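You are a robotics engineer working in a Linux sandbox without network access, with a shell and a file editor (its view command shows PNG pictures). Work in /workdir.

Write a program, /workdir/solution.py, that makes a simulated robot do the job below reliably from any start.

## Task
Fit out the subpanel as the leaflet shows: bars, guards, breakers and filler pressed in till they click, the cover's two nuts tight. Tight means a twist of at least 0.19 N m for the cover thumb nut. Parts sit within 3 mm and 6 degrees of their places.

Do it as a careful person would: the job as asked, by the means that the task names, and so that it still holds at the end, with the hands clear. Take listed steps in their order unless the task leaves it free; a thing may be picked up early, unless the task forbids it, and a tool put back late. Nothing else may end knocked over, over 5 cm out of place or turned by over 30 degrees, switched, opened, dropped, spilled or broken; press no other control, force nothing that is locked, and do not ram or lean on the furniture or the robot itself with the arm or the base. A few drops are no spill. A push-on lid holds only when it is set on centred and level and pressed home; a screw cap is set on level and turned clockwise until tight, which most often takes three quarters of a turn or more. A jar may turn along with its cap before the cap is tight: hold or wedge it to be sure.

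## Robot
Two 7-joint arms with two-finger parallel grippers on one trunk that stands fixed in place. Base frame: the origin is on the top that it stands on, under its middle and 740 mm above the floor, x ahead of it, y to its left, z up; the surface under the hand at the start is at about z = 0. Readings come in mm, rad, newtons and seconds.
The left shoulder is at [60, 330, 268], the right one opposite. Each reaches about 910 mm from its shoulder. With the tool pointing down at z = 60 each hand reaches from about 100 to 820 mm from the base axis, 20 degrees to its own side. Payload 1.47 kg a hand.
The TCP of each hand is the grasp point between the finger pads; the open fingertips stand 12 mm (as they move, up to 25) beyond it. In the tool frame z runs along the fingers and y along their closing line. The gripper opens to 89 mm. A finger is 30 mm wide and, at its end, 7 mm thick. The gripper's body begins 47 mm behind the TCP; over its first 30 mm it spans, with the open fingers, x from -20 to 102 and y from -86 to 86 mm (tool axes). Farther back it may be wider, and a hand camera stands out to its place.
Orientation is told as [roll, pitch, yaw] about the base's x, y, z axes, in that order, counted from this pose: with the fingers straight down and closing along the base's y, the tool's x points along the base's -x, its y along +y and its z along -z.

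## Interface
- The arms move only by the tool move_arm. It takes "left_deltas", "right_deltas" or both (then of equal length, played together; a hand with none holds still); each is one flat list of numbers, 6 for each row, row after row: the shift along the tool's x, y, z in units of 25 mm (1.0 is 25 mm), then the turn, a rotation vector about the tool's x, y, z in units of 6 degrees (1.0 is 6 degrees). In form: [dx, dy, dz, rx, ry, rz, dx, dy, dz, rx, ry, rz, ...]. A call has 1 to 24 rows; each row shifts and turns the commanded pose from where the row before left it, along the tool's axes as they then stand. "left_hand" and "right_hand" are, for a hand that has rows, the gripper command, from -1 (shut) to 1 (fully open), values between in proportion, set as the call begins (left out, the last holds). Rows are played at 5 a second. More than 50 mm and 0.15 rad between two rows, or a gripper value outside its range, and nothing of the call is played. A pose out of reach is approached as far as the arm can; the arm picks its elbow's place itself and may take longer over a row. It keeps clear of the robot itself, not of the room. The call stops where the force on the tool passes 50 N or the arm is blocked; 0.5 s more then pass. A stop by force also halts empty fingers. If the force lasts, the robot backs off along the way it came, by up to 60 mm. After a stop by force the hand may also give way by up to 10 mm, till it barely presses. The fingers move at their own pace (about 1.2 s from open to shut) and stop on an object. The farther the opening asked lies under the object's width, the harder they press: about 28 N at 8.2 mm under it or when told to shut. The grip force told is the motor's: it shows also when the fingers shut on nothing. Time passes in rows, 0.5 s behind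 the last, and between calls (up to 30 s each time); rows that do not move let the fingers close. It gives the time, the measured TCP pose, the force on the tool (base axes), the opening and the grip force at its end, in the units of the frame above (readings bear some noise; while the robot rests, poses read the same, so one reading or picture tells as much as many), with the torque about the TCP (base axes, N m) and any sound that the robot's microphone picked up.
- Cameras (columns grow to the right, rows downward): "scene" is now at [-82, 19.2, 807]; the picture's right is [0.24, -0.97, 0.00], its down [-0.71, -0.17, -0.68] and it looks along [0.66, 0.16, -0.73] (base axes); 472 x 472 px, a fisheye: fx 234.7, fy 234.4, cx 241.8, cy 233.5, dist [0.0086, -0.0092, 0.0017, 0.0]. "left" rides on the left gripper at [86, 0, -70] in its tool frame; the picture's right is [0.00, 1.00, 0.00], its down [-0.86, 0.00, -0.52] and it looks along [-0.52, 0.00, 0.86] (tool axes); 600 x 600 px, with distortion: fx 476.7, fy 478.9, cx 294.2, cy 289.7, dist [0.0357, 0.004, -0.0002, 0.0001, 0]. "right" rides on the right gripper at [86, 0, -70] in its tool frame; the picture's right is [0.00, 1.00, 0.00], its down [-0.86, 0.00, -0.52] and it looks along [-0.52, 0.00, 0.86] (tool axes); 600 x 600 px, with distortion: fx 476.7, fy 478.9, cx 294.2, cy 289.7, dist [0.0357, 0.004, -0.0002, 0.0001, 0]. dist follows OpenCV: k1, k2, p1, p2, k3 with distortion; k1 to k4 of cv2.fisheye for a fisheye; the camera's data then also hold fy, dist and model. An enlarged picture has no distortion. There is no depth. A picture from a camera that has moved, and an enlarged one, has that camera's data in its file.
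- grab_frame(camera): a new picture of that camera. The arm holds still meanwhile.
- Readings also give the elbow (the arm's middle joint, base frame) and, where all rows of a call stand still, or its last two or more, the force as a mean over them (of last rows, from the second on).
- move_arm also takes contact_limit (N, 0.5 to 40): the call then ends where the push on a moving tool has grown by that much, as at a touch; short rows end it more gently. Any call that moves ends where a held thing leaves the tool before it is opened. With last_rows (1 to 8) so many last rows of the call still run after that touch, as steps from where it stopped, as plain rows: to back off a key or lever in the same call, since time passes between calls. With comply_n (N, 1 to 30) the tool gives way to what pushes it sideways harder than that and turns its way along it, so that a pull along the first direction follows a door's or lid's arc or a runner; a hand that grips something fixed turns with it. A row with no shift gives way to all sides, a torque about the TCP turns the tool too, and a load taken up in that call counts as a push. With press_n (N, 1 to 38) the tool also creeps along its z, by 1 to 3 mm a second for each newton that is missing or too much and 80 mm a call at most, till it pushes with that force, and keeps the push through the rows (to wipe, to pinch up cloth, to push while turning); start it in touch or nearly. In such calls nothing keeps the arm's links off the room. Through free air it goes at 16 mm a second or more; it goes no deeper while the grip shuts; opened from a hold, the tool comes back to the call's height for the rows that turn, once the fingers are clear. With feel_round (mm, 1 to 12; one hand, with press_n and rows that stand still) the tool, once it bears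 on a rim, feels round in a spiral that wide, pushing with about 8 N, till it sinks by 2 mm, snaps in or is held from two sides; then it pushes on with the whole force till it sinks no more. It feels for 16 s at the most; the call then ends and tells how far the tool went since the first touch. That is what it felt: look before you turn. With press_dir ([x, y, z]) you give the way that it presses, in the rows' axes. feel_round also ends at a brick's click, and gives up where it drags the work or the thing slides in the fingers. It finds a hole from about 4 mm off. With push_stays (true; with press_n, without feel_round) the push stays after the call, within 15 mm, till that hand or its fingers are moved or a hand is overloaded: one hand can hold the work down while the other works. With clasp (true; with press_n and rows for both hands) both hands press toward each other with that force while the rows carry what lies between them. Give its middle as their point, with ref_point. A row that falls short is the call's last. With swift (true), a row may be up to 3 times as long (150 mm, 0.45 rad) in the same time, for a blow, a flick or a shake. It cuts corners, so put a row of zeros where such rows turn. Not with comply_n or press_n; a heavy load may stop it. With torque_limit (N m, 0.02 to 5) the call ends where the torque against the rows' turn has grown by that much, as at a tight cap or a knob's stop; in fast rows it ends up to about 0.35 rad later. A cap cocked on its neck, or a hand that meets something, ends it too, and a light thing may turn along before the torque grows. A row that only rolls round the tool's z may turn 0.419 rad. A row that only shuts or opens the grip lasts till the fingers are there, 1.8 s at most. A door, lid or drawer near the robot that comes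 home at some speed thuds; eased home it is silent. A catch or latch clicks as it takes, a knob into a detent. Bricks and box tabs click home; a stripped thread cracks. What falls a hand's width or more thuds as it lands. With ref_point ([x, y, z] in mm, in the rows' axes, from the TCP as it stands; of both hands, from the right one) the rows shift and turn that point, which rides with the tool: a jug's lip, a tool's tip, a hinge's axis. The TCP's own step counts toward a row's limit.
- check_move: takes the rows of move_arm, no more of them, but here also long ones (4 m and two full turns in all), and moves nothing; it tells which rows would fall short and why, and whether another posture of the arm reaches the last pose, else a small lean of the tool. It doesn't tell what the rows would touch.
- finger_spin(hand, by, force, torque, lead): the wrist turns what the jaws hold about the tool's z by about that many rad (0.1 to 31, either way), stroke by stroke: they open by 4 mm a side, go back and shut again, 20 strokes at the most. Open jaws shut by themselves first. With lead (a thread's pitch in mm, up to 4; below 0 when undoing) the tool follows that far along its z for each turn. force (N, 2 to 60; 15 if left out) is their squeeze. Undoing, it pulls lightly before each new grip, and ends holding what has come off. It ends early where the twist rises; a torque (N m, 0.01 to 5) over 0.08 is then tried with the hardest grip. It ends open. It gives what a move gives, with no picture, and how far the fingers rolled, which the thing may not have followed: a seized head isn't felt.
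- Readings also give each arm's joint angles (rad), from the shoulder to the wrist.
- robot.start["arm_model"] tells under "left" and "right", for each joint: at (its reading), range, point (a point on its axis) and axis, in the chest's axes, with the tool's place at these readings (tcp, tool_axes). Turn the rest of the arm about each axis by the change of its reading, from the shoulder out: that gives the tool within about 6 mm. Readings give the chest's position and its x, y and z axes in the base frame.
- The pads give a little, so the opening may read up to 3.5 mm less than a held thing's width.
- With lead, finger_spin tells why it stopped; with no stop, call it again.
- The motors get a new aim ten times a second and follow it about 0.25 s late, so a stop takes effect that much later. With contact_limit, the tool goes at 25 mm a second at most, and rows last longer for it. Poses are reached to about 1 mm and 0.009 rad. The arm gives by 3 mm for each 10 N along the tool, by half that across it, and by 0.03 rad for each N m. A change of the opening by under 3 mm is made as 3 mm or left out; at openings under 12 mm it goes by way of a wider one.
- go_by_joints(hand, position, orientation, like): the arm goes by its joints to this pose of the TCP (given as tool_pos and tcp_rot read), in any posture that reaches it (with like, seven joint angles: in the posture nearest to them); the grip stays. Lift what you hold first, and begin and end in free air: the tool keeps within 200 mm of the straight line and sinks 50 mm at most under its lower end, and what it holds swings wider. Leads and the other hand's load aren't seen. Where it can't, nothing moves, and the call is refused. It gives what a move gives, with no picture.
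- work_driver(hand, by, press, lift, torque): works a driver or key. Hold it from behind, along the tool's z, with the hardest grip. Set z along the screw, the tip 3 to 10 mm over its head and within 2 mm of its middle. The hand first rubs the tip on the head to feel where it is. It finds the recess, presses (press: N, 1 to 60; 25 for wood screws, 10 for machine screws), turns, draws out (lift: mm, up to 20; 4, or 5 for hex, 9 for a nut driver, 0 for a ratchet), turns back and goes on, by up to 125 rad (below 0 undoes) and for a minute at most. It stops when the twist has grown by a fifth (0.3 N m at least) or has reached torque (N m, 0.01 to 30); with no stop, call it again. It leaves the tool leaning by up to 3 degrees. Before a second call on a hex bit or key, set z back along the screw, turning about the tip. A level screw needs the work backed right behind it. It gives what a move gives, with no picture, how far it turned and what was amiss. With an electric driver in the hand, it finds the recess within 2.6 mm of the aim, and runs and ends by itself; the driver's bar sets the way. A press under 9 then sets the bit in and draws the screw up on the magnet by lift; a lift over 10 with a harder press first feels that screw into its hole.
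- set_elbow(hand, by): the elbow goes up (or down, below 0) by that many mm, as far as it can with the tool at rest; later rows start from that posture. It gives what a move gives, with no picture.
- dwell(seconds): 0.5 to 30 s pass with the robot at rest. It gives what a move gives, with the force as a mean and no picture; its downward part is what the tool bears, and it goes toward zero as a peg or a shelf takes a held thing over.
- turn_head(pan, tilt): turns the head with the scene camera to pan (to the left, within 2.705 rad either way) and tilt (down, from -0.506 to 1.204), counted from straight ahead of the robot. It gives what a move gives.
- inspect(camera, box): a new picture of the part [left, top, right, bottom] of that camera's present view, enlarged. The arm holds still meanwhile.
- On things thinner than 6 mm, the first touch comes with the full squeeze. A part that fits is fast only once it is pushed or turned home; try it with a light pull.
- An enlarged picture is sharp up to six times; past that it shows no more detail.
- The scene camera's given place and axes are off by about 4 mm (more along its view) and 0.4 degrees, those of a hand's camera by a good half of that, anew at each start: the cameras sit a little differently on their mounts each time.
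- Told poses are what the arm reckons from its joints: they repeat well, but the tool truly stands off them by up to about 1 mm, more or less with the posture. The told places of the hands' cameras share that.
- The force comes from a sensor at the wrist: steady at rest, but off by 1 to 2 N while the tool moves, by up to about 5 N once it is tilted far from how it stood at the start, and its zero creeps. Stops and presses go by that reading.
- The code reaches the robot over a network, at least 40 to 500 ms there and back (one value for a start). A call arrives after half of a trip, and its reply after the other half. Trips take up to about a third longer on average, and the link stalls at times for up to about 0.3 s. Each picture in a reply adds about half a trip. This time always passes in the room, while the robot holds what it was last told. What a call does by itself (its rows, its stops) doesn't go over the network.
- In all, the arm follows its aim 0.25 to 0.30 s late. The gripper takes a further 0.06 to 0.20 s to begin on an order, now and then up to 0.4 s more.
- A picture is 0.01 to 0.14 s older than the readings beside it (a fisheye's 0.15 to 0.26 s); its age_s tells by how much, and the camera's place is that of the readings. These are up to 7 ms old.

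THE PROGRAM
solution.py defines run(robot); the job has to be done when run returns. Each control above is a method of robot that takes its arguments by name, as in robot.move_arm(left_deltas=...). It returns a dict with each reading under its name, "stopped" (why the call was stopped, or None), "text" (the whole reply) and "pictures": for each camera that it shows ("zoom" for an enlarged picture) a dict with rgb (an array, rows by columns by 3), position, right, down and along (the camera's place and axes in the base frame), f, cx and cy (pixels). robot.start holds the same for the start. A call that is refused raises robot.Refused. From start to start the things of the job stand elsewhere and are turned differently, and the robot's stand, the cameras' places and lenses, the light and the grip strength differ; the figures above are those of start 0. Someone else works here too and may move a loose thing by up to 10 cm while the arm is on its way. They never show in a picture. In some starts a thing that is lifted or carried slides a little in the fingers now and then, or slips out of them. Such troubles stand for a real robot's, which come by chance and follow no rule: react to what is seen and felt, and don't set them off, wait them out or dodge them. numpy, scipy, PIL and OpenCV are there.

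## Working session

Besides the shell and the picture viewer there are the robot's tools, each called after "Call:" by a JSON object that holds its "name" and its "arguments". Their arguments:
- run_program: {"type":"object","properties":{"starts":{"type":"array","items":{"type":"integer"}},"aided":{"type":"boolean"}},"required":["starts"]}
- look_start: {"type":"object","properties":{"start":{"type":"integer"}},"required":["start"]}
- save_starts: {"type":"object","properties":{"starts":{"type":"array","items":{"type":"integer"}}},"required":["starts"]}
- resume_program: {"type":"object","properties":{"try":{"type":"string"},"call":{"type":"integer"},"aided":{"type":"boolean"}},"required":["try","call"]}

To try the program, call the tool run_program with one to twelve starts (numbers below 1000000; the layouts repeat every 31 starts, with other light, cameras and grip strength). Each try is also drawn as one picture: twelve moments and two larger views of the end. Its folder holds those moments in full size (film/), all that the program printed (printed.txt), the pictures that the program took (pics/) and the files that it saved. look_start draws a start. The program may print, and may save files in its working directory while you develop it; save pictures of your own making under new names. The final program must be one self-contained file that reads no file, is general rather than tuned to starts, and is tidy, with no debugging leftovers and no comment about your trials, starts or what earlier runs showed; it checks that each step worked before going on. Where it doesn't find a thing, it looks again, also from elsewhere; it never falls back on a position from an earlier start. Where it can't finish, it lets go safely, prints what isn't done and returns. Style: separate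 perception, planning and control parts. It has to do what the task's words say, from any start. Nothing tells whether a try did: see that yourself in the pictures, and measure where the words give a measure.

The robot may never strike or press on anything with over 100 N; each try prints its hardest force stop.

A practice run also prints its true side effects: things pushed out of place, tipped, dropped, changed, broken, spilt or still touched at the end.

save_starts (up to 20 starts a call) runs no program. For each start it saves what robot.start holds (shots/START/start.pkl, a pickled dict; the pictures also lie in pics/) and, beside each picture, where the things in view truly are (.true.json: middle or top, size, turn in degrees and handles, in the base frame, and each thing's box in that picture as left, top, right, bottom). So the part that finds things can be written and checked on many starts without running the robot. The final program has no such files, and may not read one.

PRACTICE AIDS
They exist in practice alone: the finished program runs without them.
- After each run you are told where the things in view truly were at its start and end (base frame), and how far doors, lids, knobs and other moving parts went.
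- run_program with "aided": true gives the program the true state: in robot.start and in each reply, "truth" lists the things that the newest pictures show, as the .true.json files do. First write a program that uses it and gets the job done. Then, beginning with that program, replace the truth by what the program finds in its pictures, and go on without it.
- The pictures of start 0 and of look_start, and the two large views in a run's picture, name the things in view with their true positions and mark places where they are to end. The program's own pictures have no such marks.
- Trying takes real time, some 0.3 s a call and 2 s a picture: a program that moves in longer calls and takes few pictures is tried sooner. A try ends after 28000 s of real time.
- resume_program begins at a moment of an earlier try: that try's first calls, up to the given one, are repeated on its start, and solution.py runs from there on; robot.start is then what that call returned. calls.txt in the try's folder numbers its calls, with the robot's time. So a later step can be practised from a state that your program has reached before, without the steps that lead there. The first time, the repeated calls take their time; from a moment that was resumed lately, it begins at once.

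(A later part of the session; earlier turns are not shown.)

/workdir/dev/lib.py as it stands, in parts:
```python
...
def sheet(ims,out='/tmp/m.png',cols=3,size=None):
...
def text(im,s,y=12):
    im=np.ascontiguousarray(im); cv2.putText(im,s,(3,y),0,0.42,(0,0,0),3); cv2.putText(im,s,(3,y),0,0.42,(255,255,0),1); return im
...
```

```bash
cd /workdir; cat dev/hook.py dev/build.py dev/drops.py dev/lib.py dev/ed.py dev/lg.sh
```

```text
# ---------------- development hooks (never in the final file)
import pickle,time,base64,zlib,os
np.set_printoptions(precision=2,suppress=True,linewidth=200)
_log=open('log.txt','w'); _G=dict(n=0,clock=0,truth={},t0=time.time(),job=None)
def LOG(*a): print(f"[{_G['n']} {_G['clock']:.0f}s {time.time()-_G['t0']:.0f}]",*a,file=_log,flush=True)
def SAY(*a): LOG(*a); _print(*a)
_print=print
def print(*a,**k):
    if 'file' not in k: LOG('PRINT',*a)
    _print(*a,**k)
def six(T): return np.append(T[:3,3],rotvec(T)/DEG)
class Spy:
    def __init__(s,r): s._r=r; s.start=r.start; s.Refused=r.Refused
    def __getattr__(s,name):
        f=getattr(s._r,name)
        def g(**k):
            _G['n']+=1
            if time.time()-_G['t0']>LIMIT: raise TimeUp()
            t0=time.time()
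            try: rep=f(**k)
            except s._r.Refused as e: LOG('  REFUSED',name,str(e)[:150],{a:np.array(v) for a,v in k.items() if a in('position','like')},[a.joints for a in _G['job'].body.arms.values() if a.side==k.get('hand')]); raise
            e=_G.setdefault('T',{}).setdefault(name,[0,0]); e[0]+=1; e[1]+=time.time()-t0
            _G['clock']=rep.get('clock',_G['clock'])
            t=rep.get('truth')
            if t:
                _G['truth']=t['things'] if isinstance(t,dict) else t
                _G.setdefault('all',{}).update({(o['name'],tuple(o['centre'])):o for o in _G['truth']})
            side=k.get('hand') or ('left' if 'left_deltas' in k else 'right')
            if name=='check_move':
                if 'every row' not in rep['text'] and 'another posture' not in rep['text']: LOG('  check',rep['text'][:200].replace('\n',' '))
            elif name!='inspect':
                extra={a:v for a,v in rep.items() if not a.startswith(('left_','right_','chest','head','stop')) and 'joints allow' not in a and a not in('text','pictures','truth','clock','arm_model') and v is not None}
                opts={a:v for a,v in k.items() if not a.endswith('deltas') and a not in('hand','position','orientation','like','press_dir')}
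                if opts or extra or rep['stopped'] or norm(np.array(rep[side+'_ft_force']))>6:
                    LOG('  ',name,side[0],{a:round(v,2) if isinstance(v,float) else v for a,v in opts.items()},'p',np.array(rep[side+'_tool_pos']),'F',np.array(rep[side+'_ft_force']),'M',np.array(rep[side+'_torque']),'w',rep[side+'_width'],extra or '',(rep['stopped'] or '')[:90])
            return rep
        return g
def draw_match(tag,match):
    views=list({id(t[0]):t[0] for t in match.terms}.values())
    for j,v in enumerate(views):
        im=cv2.resize((255*(v.rgb/255.)**0.65).astype('uint8'),None,fx=1.5,fy=1.5,interpolation=cv2.INTER_CUBIC)
        for (view,sh,place),e,fit in zip(match.terms,match.edges,getattr(match,'fits',[])):
            if view is not v: continue
            T=place(match.x); i=e.index
            a=(v.pixels(apply(T,sh.middle[i]-0.4*sh.half[i]))+.5)*1.5-.5; b=(v.pixels(apply(T,sh.middle[i]+0.4*sh.half[i]))+.5)*1.5-.5
            for p,q,f in zip(a,b,fit): cv2.line(im,tuple((p*16).astype(int)),tuple((q*16).astype(int)),(0,255,255) if f>0.4 else (255,60,200),1,cv2.LINE_AA,4)
        cv2.imwrite(f"o{_G['n']:04d}_{tag}{j or ''}.jpg",im[...,::-1],[1,80])
def keep(tag,view,**k):
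    pickle.dump(dict(png=cv2.imencode('.png',view.rgb)[1],f=view.f,centre=view.centre,told=view.told,pose=view.pose,camera=view.camera,
        things=[(t.kind.name,t.pose,t.loose) for t in _G['job'].world.things],width=_G['job'].body.arms[view.camera].width,truth=_G['truth'],**k),open(f"k{_G['n']:04d}_{tag}.pkl",'wb'))
def wrapf(name,after,owner=None):
    f=getattr(owner,name) if owner else globals()[name]
    def g(*a,**k):
        r=f(*a,**k); after(r,*a,**k); return r
    if owner: setattr(owner,name,g)
    else: globals()[name]=g
def _hand(r,view,kind,held,reach):
    LOG(' in hand',kind.name,six(shift(z=-15)@r[0]@inverse(held)@shift(z=15)),'sup %.2f seen %.0f'%(r[1].support,r[1].seen),r[1].doubt[:3]); draw_match('hand',r[1]); keep('hand',view,kind=kind.name,held=held)
wrapf('fit_in_hand',_hand)
def _box(r,view,things,about): LOG(' box fit',r[1].x*[1,1,1,1e3,1e3,1e3],'sup %.2f seen %.0f'%(r[1].support,r[1].seen)); draw_match('box',r[1])
wrapf('fit_box',_box)
def _cal(r,views,things): LOG(' calib',r[2].x*[1,1,1e3,1,1,1,1e3,1e3,1e3],'sup %.2f'%r[2].support,len(views),r[2].doubt[:6]); draw_match('cal',r[2])
wrapf('calibrate',_cal)
def _near(r,view,things,about,spread,reach):
    if things[0].kind is not BOX:
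        kind=things[0].kind; LOG(' pregrasp',kind.name,r[1].x*[1,1,1,1/DEG,1/DEG,1/DEG],'sup %.2f seen %.0f'%(r[1].support,r[1].seen)); 
        if _G.get('pre')!=_G['n']: _G['pre']=_G['n']; draw_match('pre',r[1]); keep('pre',view,kind=kind.name,T=things[0].pose)
wrapf('fit_near',_near)
def _id(r,finder,at,kinds,*a,**k):
    LOG(' identify',r and '%.2f %s rest %d'%(r[0],r[1].kind.name,r[1].kind.rest_of(r[1].pose)),finder.view.ground(at,10)[:2]); keep('id',finder.view,at=at,mat=finder.mat,found=r and (r[0],r[1].kind.name,r[1].pose))
wrapf('identify',_id,Finder)
def _rv(r,s,point): LOG(' reviewed',point,[(t.kind.name,t.kind.rest_of(t.pose),t.middle) for t in s.world.things if t.loose and norm(t.middle-point)<200],[(o['name'],o['centre'],o['tilt']) for o in _G['truth'] if norm(np.array(o['centre'])-point)<200])
wrapf('review',_rv,Scout)
def _loc(r,s,arm,thing,seat): LOG(' located',thing.kind.name,'%.1f'%r)
wrapf('locate',_loc,Scout)
def _cf(r,s,arm,thing):
    if r is None: LOG(' REPLAN',thing.kind.name)
wrapf('confirm',_cf,Scout)
def _lean(T): return math.degrees(math.atan2(T[2,0],-T[2,2]))
_pick=Handler.pick
def pick(s):
    thing,m=s.thing,s.move
    LOG('MOVE',thing.kind.name,m.side,'from',thing.middle,'r%d'%thing.kind.rest_of(thing.pose),'final' if m.final else 'rest %d'%thing.kind.rest_of(m.goal),'lean %.0f>%.0f w %.0f/%.0f'%(_lean(thing.pose@m.grip.tool),_lean(m.goal@m.grip.tool),m.grip.width,m.opening),'to',m.goal[:3,3]); return _pick(s)
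Handler.pick=pick
_touch=Arm.touch
def touch(s,goal,step,force):
    r=_touch(s,goal,step,force); LOG(' TOUCH',r,(s.tool-goal)[:3,3],s.clicked); return r
Arm.touch=touch
wrapf('shortfall',lambda r,s:r and LOG(' SHORT',r),Handler)
_arr=Arm._check_arrival
def arr(s,goal,*a):
    e=s.tool[:3,3]-goal[:3,3]; _G.setdefault('E',[]).append((_G['n'],*e,*rotvec(pose(rotation=s.tool[:3,:3]@goal[:3,:3].T))/DEG))
    if norm(e)>2: LOG('  MISS',e,'F',s.force,s.text[:300].replace('\n',' | ') if norm(e)>6 else '')
    return _arr(s,goal,*a)
Arm._check_arrival=arr
KINDS={k.name:k for k in PARTS+[BOX,COVER,LEAFLET,COLUMN,MAST]}
def state(job,robot):
    w=job.world
    return dict(things=[(t.kind.name,t.pose,t.loose,t in w.fitted) for t in w.things],maps=[np.packbits(m) for m in(w.clear,w.strange,w.table)],mats=w.mats,todo=len(job.todo),refused=job.planner.refused,
        arms={k:(a.mount,a.calibrated,a.aim) for k,a in job.body.arms.items()},start={k:v for k,v in robot.start.items() if k in('arm_model','chest position')},n=_G['n'])
def restore(job,d):
    w=job.world; w.things[:]=[Thing(KINDS[n],T,l) for n,T,l,_ in d['things']]; w.fitted=[t for t,e in zip(w.things,d['things']) if e[3]]; w.box=[t for t in w.things if t.kind is BOX][0]
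    w.clear,w.strange,w.table=[np.unpackbits(m).reshape(w.clear.shape)>0 for m in d['maps']]; w.mats=d['mats']; job.todo=job.todo[len(job.todo)-d['todo']:]; job.planner.refused=d['refused']
    if hasattr(job,'body'):
        for k,a in job.body.arms.items(): a.mount,a.calibrated,aim=d['arms'][k]; a.aim=aim if norm(aim[:3,3]-a.tool[:3,3])<3 else a.tool
_adv=Job.advance
def advance(s,step,*a):
    LOG('STEP',step.name); pickle.dump(state(s,_G['robot']),open(f"s{_G['n']:04d}.pkl",'wb')); return _adv(s,step,*a)
Job.advance=advance
RESUME=None
import traceback
class TimeUp(BaseException): pass
def work(s):
    _G['failed']=[]
    while s.todo and len(_G['failed'])<2:
        try: s.do(s.todo[0])
        except Exception as e:
            print('FAILED',s.todo[0].name,repr(e)[:200]); LOG(traceback.format_exc()); _G['failed'].append(s.todo[0].name)
            if s.body.load: return
        s.todo.pop(0)
Job.work=work
LIMIT=6200
def run(robot):
    d=RESUME and pickle.loads(zlib.decompress(base64.b64decode(RESUME)))
    robot=_G['robot']=Spy(robot)
    if d: robot.start={**robot.start,**d['start']}; _G['n']=d['n']
    job=_G['job']=Job(robot)
    try:
        if d: restore(job,d)
        else: job.prepare(); LOG('FOUND',Counter(t.kind.name for t in job.world.things if t.loose))
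        job.work()
    except Setback as e: print('Stopped:',e)
    except TimeUp: print('TIME UP')
    finally:
        if job.world.box: pickle.dump(state(job,robot),open('end.pkl','wb'))
        global LIMIT; LIMIT+=200
        try: job.leave()
        except TimeUp: pass
        np.save('E.npy',np.array(_G.get('E',[]))); LOG('END',{k:(v[0],round(v[1]/v[0],1)) for k,v in _G.get('T',{}).items()},'cpu %.0f'%time.process_time()); _print('left',len(job.todo),'failed',_G.get('failed'),'calls',_G['n'],'clock',_G['clock'],'real %.0f'%(time.time()-_G['t0']))
"""build.py [final | dev [state.pkl] [extra.py]]"""
import sys,glob,zlib,base64,ast
s=''.join(open(f).read() for f in sorted(glob.glob('/workdir/src/*.py')))
if sys.argv[1]!='final':
    s+=open('/workdir/dev/hook.py').read()
    for a in sys.argv[2:]:
        s+='\nRESUME=%r\n'%base64.b64encode(zlib.compress(open(a,'rb').read())).decode() if a.endswith('.pkl') else open(a).read()
ast.parse(s); open('/workdir/solution.py','w').write(s)
from lib import *
import re
def drop_sets():
    out=[]
    for run in sorted(glob.glob('/workdir/runs/034_start*')):
        fs=sorted(glob.glob(run+'/k*_drop.pkl')); log=open(run+'/log.txt').read()
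        ds=[(int(n),k) for n,k in re.findall(r'\[(\d+) [^\]]*\] FORCED DROP ([a-z ]+?) \[',log)]
        for (n,k),(m,_) in zip(ds,ds[1:]+[(9999,0)]):
            mine=[f for f in fs if n<int(os.path.basename(f)[1:5])<m]
            if mine: out.append((run[-2:]+'_%d'%n,KINDS[k],mine))
    return out
import glob,pickle,sys,os,time
sys.path.insert(0,'/workdir/dev')
def load_src(g,upto='z'):
    for f in sorted(glob.glob('/workdir/src/*.py')):
        if os.path.basename(f)[0]<=upto: exec(compile(open(f).read(),f,'exec'),g)
load_src(globals(),os.environ.get('UPTO','z'))
np.set_printoptions(precision=2,suppress=True,linewidth=200)
def pk(path): return pickle.load(open(path,'rb'))[0]
def overlay(view,items,scale=1,gamma=0.7,crop=None,img=None):
    """items: (shape, shape->camera pose[,colour])"""
    im=(255*(view.rgb/255.)**gamma).astype('uint8') if img is None else img
    im=cv2.resize(im,None,fx=scale,fy=scale,interpolation=cv2.INTER_CUBIC)
    for it in items:
        sh,T=it[:2]; col=it[2] if len(it)>2 else (0,255,255)
        i=sh.visible(inverse(T)[:3,3])
        i=i[~view.blocked(apply(view.pose@T,sh.middle[i]))]
        a=(view.pixels(apply(T,sh.middle[i]-0.55*sh.half[i]))+.5)*scale-.5; b=(view.pixels(apply(T,sh.middle[i]+0.55*sh.half[i]))+.5)*scale-.5
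        for p,q in zip(a,b):
            if max(abs(p).max(),abs(q).max())<2e4: cv2.line(im,tuple((p*16).astype(int)),tuple((q*16).astype(int)),col,1,cv2.LINE_AA,4)
    if crop is not None:
        x0,y0,x1,y1=[int(max(0,v*scale)) for v in crop]; im=im[y0:y1,x0:x1]
    return im
def sheet(ims,out='/tmp/m.png',cols=3,size=None):
    from PIL import Image
    size=size or max(max(i.shape[:2]) for i in ims)
    W=Image.new('RGB',(size*min(cols,len(ims)),size*((len(ims)+cols-1)//cols)))
    for k,a in enumerate(ims):
        if a.size==0: continue
        im=Image.fromarray(np.ascontiguousarray(a)); s=size/max(im.size)
        if abs(s-1)>1e-3: im=im.resize((max(1,int(im.size[0]*s)),max(1,int(im.size[1]*s))),Image.LANCZOS)
        W.paste(im,(size*(k%cols),size*(k//cols)))
    W.save(out)
def text(im,s,y=12):
    im=np.ascontiguousarray(im); cv2.putText(im,s,(3,y),0,0.42,(0,0,0),3); cv2.putText(im,s,(3,y),0,0.42,(255,255,0),1); return im
def edge_offsets(match,shape,names=None,minn=3):
    """per model edge, the 3d displacement which the pictures ask for"""
    rows={}
    for e,(view,sh,place) in zip(match.edges,match.terms):
        if sh is not shape or not len(e.at): continue
        T=place(match.x); J=np.stack([(e.moved(T@pose(a*0.01))-e.moved(T))*100 for a in np.eye(3)],1)
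        like=e.likeness(e.moved(T),0.5); k=like.argmax(1)
        for i in range(len(k)):
            if like[i,k[i]]>0.1: rows.setdefault(int(sh.edge[e.index[i],0]),[]).append((J[i],e.offset[i,k[i]]-e.moved(T)[i],1/(0.1+e.pixel[i])))
    for n,r in sorted(rows.items()):
        if len(r)<minn: continue
        J=np.array([a[0] for a in r]);o=np.array([a[1] for a in r]);w=np.array([a[2] for a in r])
        ww=w.copy()
        for _ in range(8):
            d=np.linalg.solve((J*ww[:,None]**2).T@J+np.eye(3)*1.0,(J*ww[:,None]**2).T@o); ww=w/np.sqrt(1+((J@d-o)/0.15)**2)
        m=shape.edge[:,0]==n; mid=shape.middle[m].mean(0); ax=np.abs(shape.half[m][0]).argmax()
        print('xyz'[ax],'mid',mid,'len %.0f'%(2*norm(shape.half[m]).sum()),'n',len(r),'d',d,'rms %.2f'%np.median(np.abs(J@d-o)))
KINDS={k.name:k for k in PARTS+[BOX,COVER,LEAFLET,COLUMN,MAST]}
def load_state(path):
    d=pickle.load(open(path,'rb')); w=World([Thing(KINDS[n],T,l) for n,T,l,_ in d['things']]); w.fitted=[t for t,e in zip(w.things,d['things']) if e[3]]; w.box=[t for t in w.things if t.kind is BOX][0]
    w.clear,w.strange,w.table=[np.unpackbits(m).reshape(w.clear.shape)>0 for m in d['maps']]; w.mats=d['mats']
    P=Planner(d['start'],w); P.refused=d['refused']; return w,P,leaflet_steps()[-d['todo']:],d
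def draw_world(w):
    im=np.zeros(w.clear.shape+(3,),np.uint8); im[w.table]=(70,70,70); im[w.clear]=(60,120,60); im[w.strange]=(255,0,0)
    for th in w.things:
        for so in th.kind.shape.solids: stamp(im,apply(th.pose,so),(255,255,0) if th.loose else (150,150,255))
    return im[::-1,::-1].copy()
def load_view(path):
    d=pickle.load(open(path,'rb')); T=d['told']
    v=View(dict(rgb=cv2.imdecode(d['png'],1),f=d['f'],cx=d['centre'][0],cy=d['centre'][1],right=T[:3,0],down=T[:3,1],along=T[:3,2],position=T[:3,3]),d['camera'],inverse(T)@d['pose'])
    v.blockers=[(finger_shape(round(d['width'])),v.tool)]+[(KINDS[n].shape,T) for n,T,l in d['things'] if not l]
    return v,d
def lean(T): return math.degrees(math.atan2(T[2,0],-T[2,2]))
def crop_on(v,kind,T,margin=8,items=None,size=400):
    px=v.project(apply(T,kind.shape.corners)); c=(px.min(0)+px.max(0))/2; h=(px.max(0)-px.min(0)).max()/2+margin
    return overlay(v,[(kind.shape,inverse(v.pose)@T)] if items is None else items,size/2/h,crop=(*(c-h),*(c+h)))
def dump_pose(v,d): return d['T'] if 'T' in d else v.tool@d['held']
import json
def run_of(i): return sorted(glob.glob(f'/workdir/runs/02[356]_start{i}'))[-1]
def pic_views(run,n=None):
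    out=[]
    for f in sorted(glob.glob(run+'/pics/*_zoom.json'))[:n]:
        j=json.load(open(f)); j['rgb']=cv2.imread(f[:-5]+'.png')[...,::-1].copy(); v=View(j); v.blockers=[(finger_shape(89),v.tool),(COLUMN.shape,shift(60,330)),(COLUMN.shape,shift(60,-330)),(MAST.shape,shift())]; out.append(v)
    return out
def truth_of(i):
    out={}
    for f in glob.glob(f'/workdir/shots/{i}/pics/*.true.json'):
        t=json.load(open(f))
        for o in (t['things'] if isinstance(t,dict) else t): out[o['name'],tuple(o['centre'])]=o
    return list(out.values())
def sub(f,a,b):
    f=f if '/' in f else [x for x in __import__('glob').glob('/workdir/src/*.py') if x.split('/')[-1].startswith(f)][0]
    s=open(f).read(); assert s.count(a)==1,(f,s.count(a),a); open(f,'w').write(s.replace(a,b))
def between(f,a,z,b):
    """replaces from a up to (not including) z; z None: to the end"""
    f=f if '/' in f else [x for x in __import__('glob').glob('/workdir/src/*.py') if x.split('/')[-1].startswith(f)][0]
    s=open(f).read(); assert s.count(a)==1,(f,s.count(a),a); i=s.index(a); j=len(s) if z is None else s.index(z,i+len(a)); open(f,'w').write(s[:i]+b+s[j:])
#!/bin/bash
sed 's/stopped in row \([0-9]*\) (left hand): the force on the tool changed.*/TOUCH/; s/move_arm l //; s/  */ /g; s/left_hand/h/; s/contact_limit/cl/; s/array//g; s/ M \[[^]]*\]//; s/hardest press of base, trunk or arm so far/press/; s/(left hand)//; s/; the command.*//' runs/$1/log.txt
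```

```bash
cd /workdir; grep -h "finger_spin" runs/034_start63/log.txt | cut -c1-420 | head -8; grep -n "ground bar\|neutral bar" runs/034_start72/log.txt | cut -c1-220 | head -50; cat dev/t_plan.py; ls runs | tail -15
```

```text
[696 1124s 3999]    finger_spin l {'by': 31, 'force': 15, 'torque': 0.26, 'lead': 1.0} p [386.  243.8 103.1] F [-0.4 -0.1  0.1] M [ 0.02 -0.07  0.01] w 35.6 {'fingers rolled': 20.944, 'strokes': 7} 
[697 1185s 4227]    finger_spin l {'by': 31, 'force': 15, 'torque': 0.26, 'lead': 1.0} p [386.1 243.7  99.3] F [-0.3 -0.4  0.3] M [ 0.06 -0.04  0.  ] w 34.3 {'fingers rolled': 15.708, 'strokes': 6} 
[698 1207s 4324]    finger_spin l {'by': 31, 'force': 15, 'torque': 0.26, 'lead': 1.0} p [386.  243.6  99. ] F [-0.3 -0.3  0.2] M [ 0.04 -0.05  0.  ] w 34.3 {'fingers rolled': 1.117, 'strokes': 3} the twist at the wrist rose to the torque asked for
[722 1300s 4660]    finger_spin l {'by': 31, 'force': 15, 'torque': 0.26, 'lead': 1.0} p [259.7 475.8 101.7] F [-0.7 -0.4  0.1] M [ 0.06 -0.11  0.  ] w 34.3 {'fingers rolled': 20.246, 'strokes': 7} 
[723 1359s 4856]    finger_spin l {'by': 31, 'force': 15, 'torque': 0.26, 'lead': 1.0} p [259.9 476.1 100.3] F [-0.6 -0.5  0.2] M [ 0.08 -0.09  0.  ] w 34.3 {'fingers rolled': 15.533, 'strokes': 6} 
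[724 1384s 4941]    finger_spin l {'by': 31, 'force': 15, 'torque': 0.26, 'lead': 1.0} p [260.1 475.7 100. ] F [-0.4 -0.5  0.1] M [ 0.08 -0.07  0.  ] w 34.3 {'fingers rolled': 2.182, 'strokes': 3} the twist at the wrist rose to the torque asked for
[883 1741s 6244] END {'move_arm': (397, 5.7), 'go_by_joints': (176, 8.8), 'inspect': (175, 4.0), 'check_move': (114, 1.9), 'finger_spin': (6, 173.9)} cpu 395
11:[42 100s 376]  identify 0.84 ground bar rest 1 [185.23 351.87]
13:[44 100s 387]  identify 0.81 neutral bar rest 1 [138.07 587.84]
17:[51 121s 456] FOUND Counter({'blue breaker': 2, 'red breaker': 2, 'guard': 2, 'nut': 2, 'cover': 1, 'ground bar': 1, 'filler': 1, 'neutral bar': 1, 'ground fault breaker': 1, 'main breaker': 1})
18:[51 121s 456] STEP ground bar
19:[53 121s 483] MOVE ground bar left from [163.96 345.4    6.5 ] r1 rest 2 lean -0>90 w 16/30 to [284.23 819.32  36.  ]
22:[59 138s 510]  pregrasp ground bar [-0.98  0.03  0.76 -0.01  0.01  0.03] sup 0.83 seen 40
23:[59 138s 511]  pregrasp ground bar [ 0.03  0.93  0.2  -0.01  0.    0.02] sup 0.77 seen 40
27:[70 160s 582]  in hand ground bar [-0.15  0.04 -0.26  0.31 -5.07 -2.96] sup 0.26 seen 41 [0.24 0.17 0.3 ]
28:[70 160s 583]  in hand ground bar [ -2.76  -0.07  -4.51   0.37 -16.69  -3.44] sup 0.36 seen 30 [0.27 0.21 1.75]
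32:[73 166s 601] STEP ground bar
33:[75 166s 613] MOVE ground bar left from [280. 812.  36.] r2 rest 0 lean 60>-30 w 13/27 to [248. 812.   0.]
35:[82 180s 647]  pregrasp ground bar [ 0.58 -0.93  0.03 -0.02  0.02  0.8 ] sup 0.19 seen 41
36:[82 180s 647]  pregrasp ground bar [10.22 -7.23  0.04 -0.02  0.01 -2.83] sup 0.22 seen 47
37:[82 180s 647]  pregrasp ground bar [ 0.56  0.82  0.01  0.01 -0.01  0.47] sup 0.18 seen 26
38:[82 180s 647] PRINT ground bar: the part has moved
40:[87 188s 674]  identify 0.78 ground bar rest 1 [254.42 827.78]
42:[89 188s 683]  identify 0.86 ground bar rest 1 [277.39 814.14]
43:[89 188s 683]  reviewed [280. 812.  36.] [('blue breaker', 1, array([342.95, 741.96,  12.  ])), ('red breaker', 1, array([449.14, 737.97,  12.  ])), ('blue breaker', 1, array([427.09, 840.81,  12.  ])), ('nut', 0, arr
44:[89 188s 683] STEP ground bar
45:[91 188s 710] MOVE ground bar left from [277.37 814.11   6.5 ] r1 rest 2 lean -7>83 w 16/30 to [282.19 820.16  36.  ]
48:[96 209s 737]  pregrasp ground bar [-0.59  0.58  0.99  0.03  0.05  0.01] sup 0.79 seen 58
49:[96 209s 738]  pregrasp ground bar [ 0.64  0.67  0.23  0.01  0.03 -0.02] sup 0.75 seen 58
53:[105 226s 801]  in hand ground bar [ 0.25 -0.12  0.17 -0.06 -0.23 -0.07] sup 0.76 seen 41 [0.13 0.14 0.29]
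58:[109 232s 820] STEP ground bar
59:[111 232s 831] MOVE ground bar left from [280. 812.  36.] r2 rest 0 lean 60>-30 w 13/27 to [248. 812.   0.]
61:[118 247s 861]  pregrasp ground bar [-0.97 -0.69  0.26 -0.05  0.02  0.05] sup 0.68 seen 42
62:[118 247s 862]  pregrasp ground bar [ 0.28  1.09 -0.01  0.05 -0.01 -0.21] sup 0.68 seen 26
67:[128 268s 934]  in hand ground bar [-3.25 -0.13 -1.08 -0.1  -1.86 -0.61] sup 0.65 seen 46 [0.12 0.15 1.03]
72:[132 274s 951] STEP ground bar
73:[134 274s 955] MOVE ground bar left from [248.   812.     8.45] r0 final lean 0>0 w 13/27 to [263.67 325.87  37.  ]
75:[139 282s 976]  pregrasp ground bar [-3.96  1.03  0.46 -0.   -0.04 -0.35] sup 0.57 seen 70
76:[139 282s 976]  pregrasp ground bar [ 1.12 -0.    0.14 -0.    0.   -0.12] sup 0.58 seen 46
82:[153 300s 1041]  in hand ground bar [-0.04 -0.24 -0.09 -0.22  1.48 -0.05] sup 0.58 seen 59 [0.1  0.08 0.29]
96:[172 323s 1128]  pregrasp ground bar [-0.12 -0.24 -0.58 -1.94 -1.02  0.1 ] sup 0.54 seen 37
97:[172 323s 1128]  located ground bar 2.0
98:[172 323s 1128] PRINT ground bar: the part doesn't go home
99:[172 323s 1128] STEP ground bar
100:[174 323s 1137] MOVE ground bar left from [263.56 325.61  44.86] r0 rest 0 lean -6>-7 w 72/86 to [248.  92.   0.]
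103:[182 339s 1190]  pregrasp ground bar [-1.11 -0.45  1.15  0.04  0.    6.38] sup 0.57 seen 85
104:[182 339s 1190]  pregrasp ground bar [ 1.38 -0.1   0.35  0.02  0.03  0.23] sup 0.63 seen 61
106:[185 344s 1207] PRINT ground bar: something is in the way
108:[188 351s 1238]  reviewed [272.02 326.87  64.41] [('ground bar', 0, array([262.45, 325.17,  44.86]))] [('ground bar', [264.0, 337.0, 46.0], 4)]
109:[188 351s 1238] STEP ground bar
110:[190 351s 1257] MOVE ground bar left from [262.45 325.17  44.86] r0 rest 0 lean -9>-7 w 13/21 to [248.  92.   0.]
113:[196 367s 1302]  pregrasp ground bar [-0.28 -4.56  0.02  0.02 -0.   -1.96] sup 0.37 seen 69
114:[196 367s 1302]  pregrasp ground bar [-12.82   5.97   0.02   0.    -0.01  -6.91] sup 0.42 seen 73
115:[196 367s 1302]  pregrasp ground bar [ 1.13  1.62  0.13 -0.02  0.   -0.6 ] sup 0.37 seen 45
123:[213 390s 1437]  in hand ground bar [ 1.52 -0.35  0.26  0.64  3.15  1.73] sup 0.61 seen 65 [0.22 0.14 0.43]
128:[217 397s 1462] STEP ground bar
130:[231 428s 1570] MOVE ground bar right from [248.    92.     8.45] r0 final lean 0>0 w 13/27 to [263.67 325.87  37.  ]
import sys; sys.path.insert(0,'/workdir/dev')
from lib import *
def posture(P,m,T,w,th):
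    q,c=P.reach(m.side,T@m.grip.tool,Relief(w,th),m.opening); return '^' if abs(q[0,4])>1.8 else ''
def simulate(w,P,steps):
    out=[]; n=0
    for step in steps:
        c=w.of_kind(step.kind)
        if not c: out.append('no '+step.name); continue
        th=min(c,key=lambda t:norm(t.middle-w.box.middle)); t0=time.process_time(); d=[]; at=th.middle
        for _ in range(5):
            m=next(P.moves(th,step),None)
            if m is None: d.append('FAIL(%d,%d r%d)'%(*th.middle[:2],th.kind.rest_of(th.pose))); break
            n+=1; a=('' if m.side=='left' else 'R')+posture(P,m,th.pose,w,th)
            if m.final: d.append(a+'F'+posture(P,m,m.goal,w,th)); break
            d.append('%s%d:%.0f>%.0f/w%.0f'%(a,th.kind.rest_of(m.goal),lean(th.pose@m.grip.tool),lean(m.goal@m.grip.tool),m.grip.width)); th.pose=m.goal
        th.pose=w.box.pose@step.seat; th.loose=False; w.clear|=(norm(CELLS-at[:2])<th.kind.radius*(0.8 if th.kind is COVER else 1))&w.table
        dt=time.process_time()-t0
        if d[-1]!='F' or len(d)>2 or dt>8 or '^' in d[0] or 'R' in d[0]: out.append(step.kind.name[:8].split()[0]+'['+' '.join(d)+']'+('%.0fs'%dt if dt>8 else ''))
    return out+['moves %d'%n]
if __name__=='__main__':
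  for f in sys.argv[1:]:
    t0=time.process_time(); w,P,steps,_=load_state(f'states/L{f}.pkl' if f.isdigit() else f); print(f,*simulate(w,P,steps),'%.0fs'%(time.process_time()-t0),flush=True)
030_start19
031_start35
032_start35
034_start45
034_start46
034_start47
034_start48
034_start49
034_start50
034_start51
034_start56
034_start63
034_start66
034_start71
034_start72
```

```bash
cd /workdir; ls runs/034_start72 | head -60; python3 - <<'E'
import sys; sys.path.insert(0,'dev')
from lib import *
fs=['o0059_pre','o0070_hand','o0105_hand','o0128_hand','o0139_pre','o0153_hand']
sheet([text(cv2.imread(f'runs/034_start72/{f}.jpg')[...,::-1],f) for f in fs],'/tmp/m.png',3,600)
E
```

```text
E.npy
calls.txt
end.pkl
film
film.png
k0031_id.pkl
k0032_id.pkl
k0033_id.pkl
k0034_id.pkl
k0035_id.pkl
k0036_id.pkl
k0037_id.pkl
k0040_id.pkl
k0041_id.pkl
k0042_id.pkl
k0043_id.pkl
k0044_id.pkl
k0047_id.pkl
k0048_id.pkl
k0051_id.pkl
k0059_pre.pkl
k0070_hand.pkl
k0082_pre.pkl
k0087_id.pkl
k0088_id.pkl
k0089_id.pkl
k0096_pre.pkl
k0105_hand.pkl
k0118_pre.pkl
k0128_hand.pkl
k0139_pre.pkl
k0153_hand.pkl
k0172_pre.pkl
k0182_pre.pkl
k0196_pre.pkl
k0213_hand.pkl
k0236_pre.pkl
k0245_hand.pkl
k0263_pre.pkl
k0277_id.pkl
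k0278_id.pkl
k0279_id.pkl
k0304_pre.pkl
k0319_pre.pkl
k0324_hand.pkl
k0343_pre.pkl
k0353_pre.pkl
k0367_pre.pkl
k0406_id.pkl
k0407_id.pkl
k0408_id.pkl
k0433_pre.pkl
k0442_hand.pkl
k0456_pre.pkl
k0466_hand.pkl
k0489_pre.pkl
k0497_hand.pkl
k0522_pre.pkl
k0531_hand.pkl
k0555_pre.pkl
```

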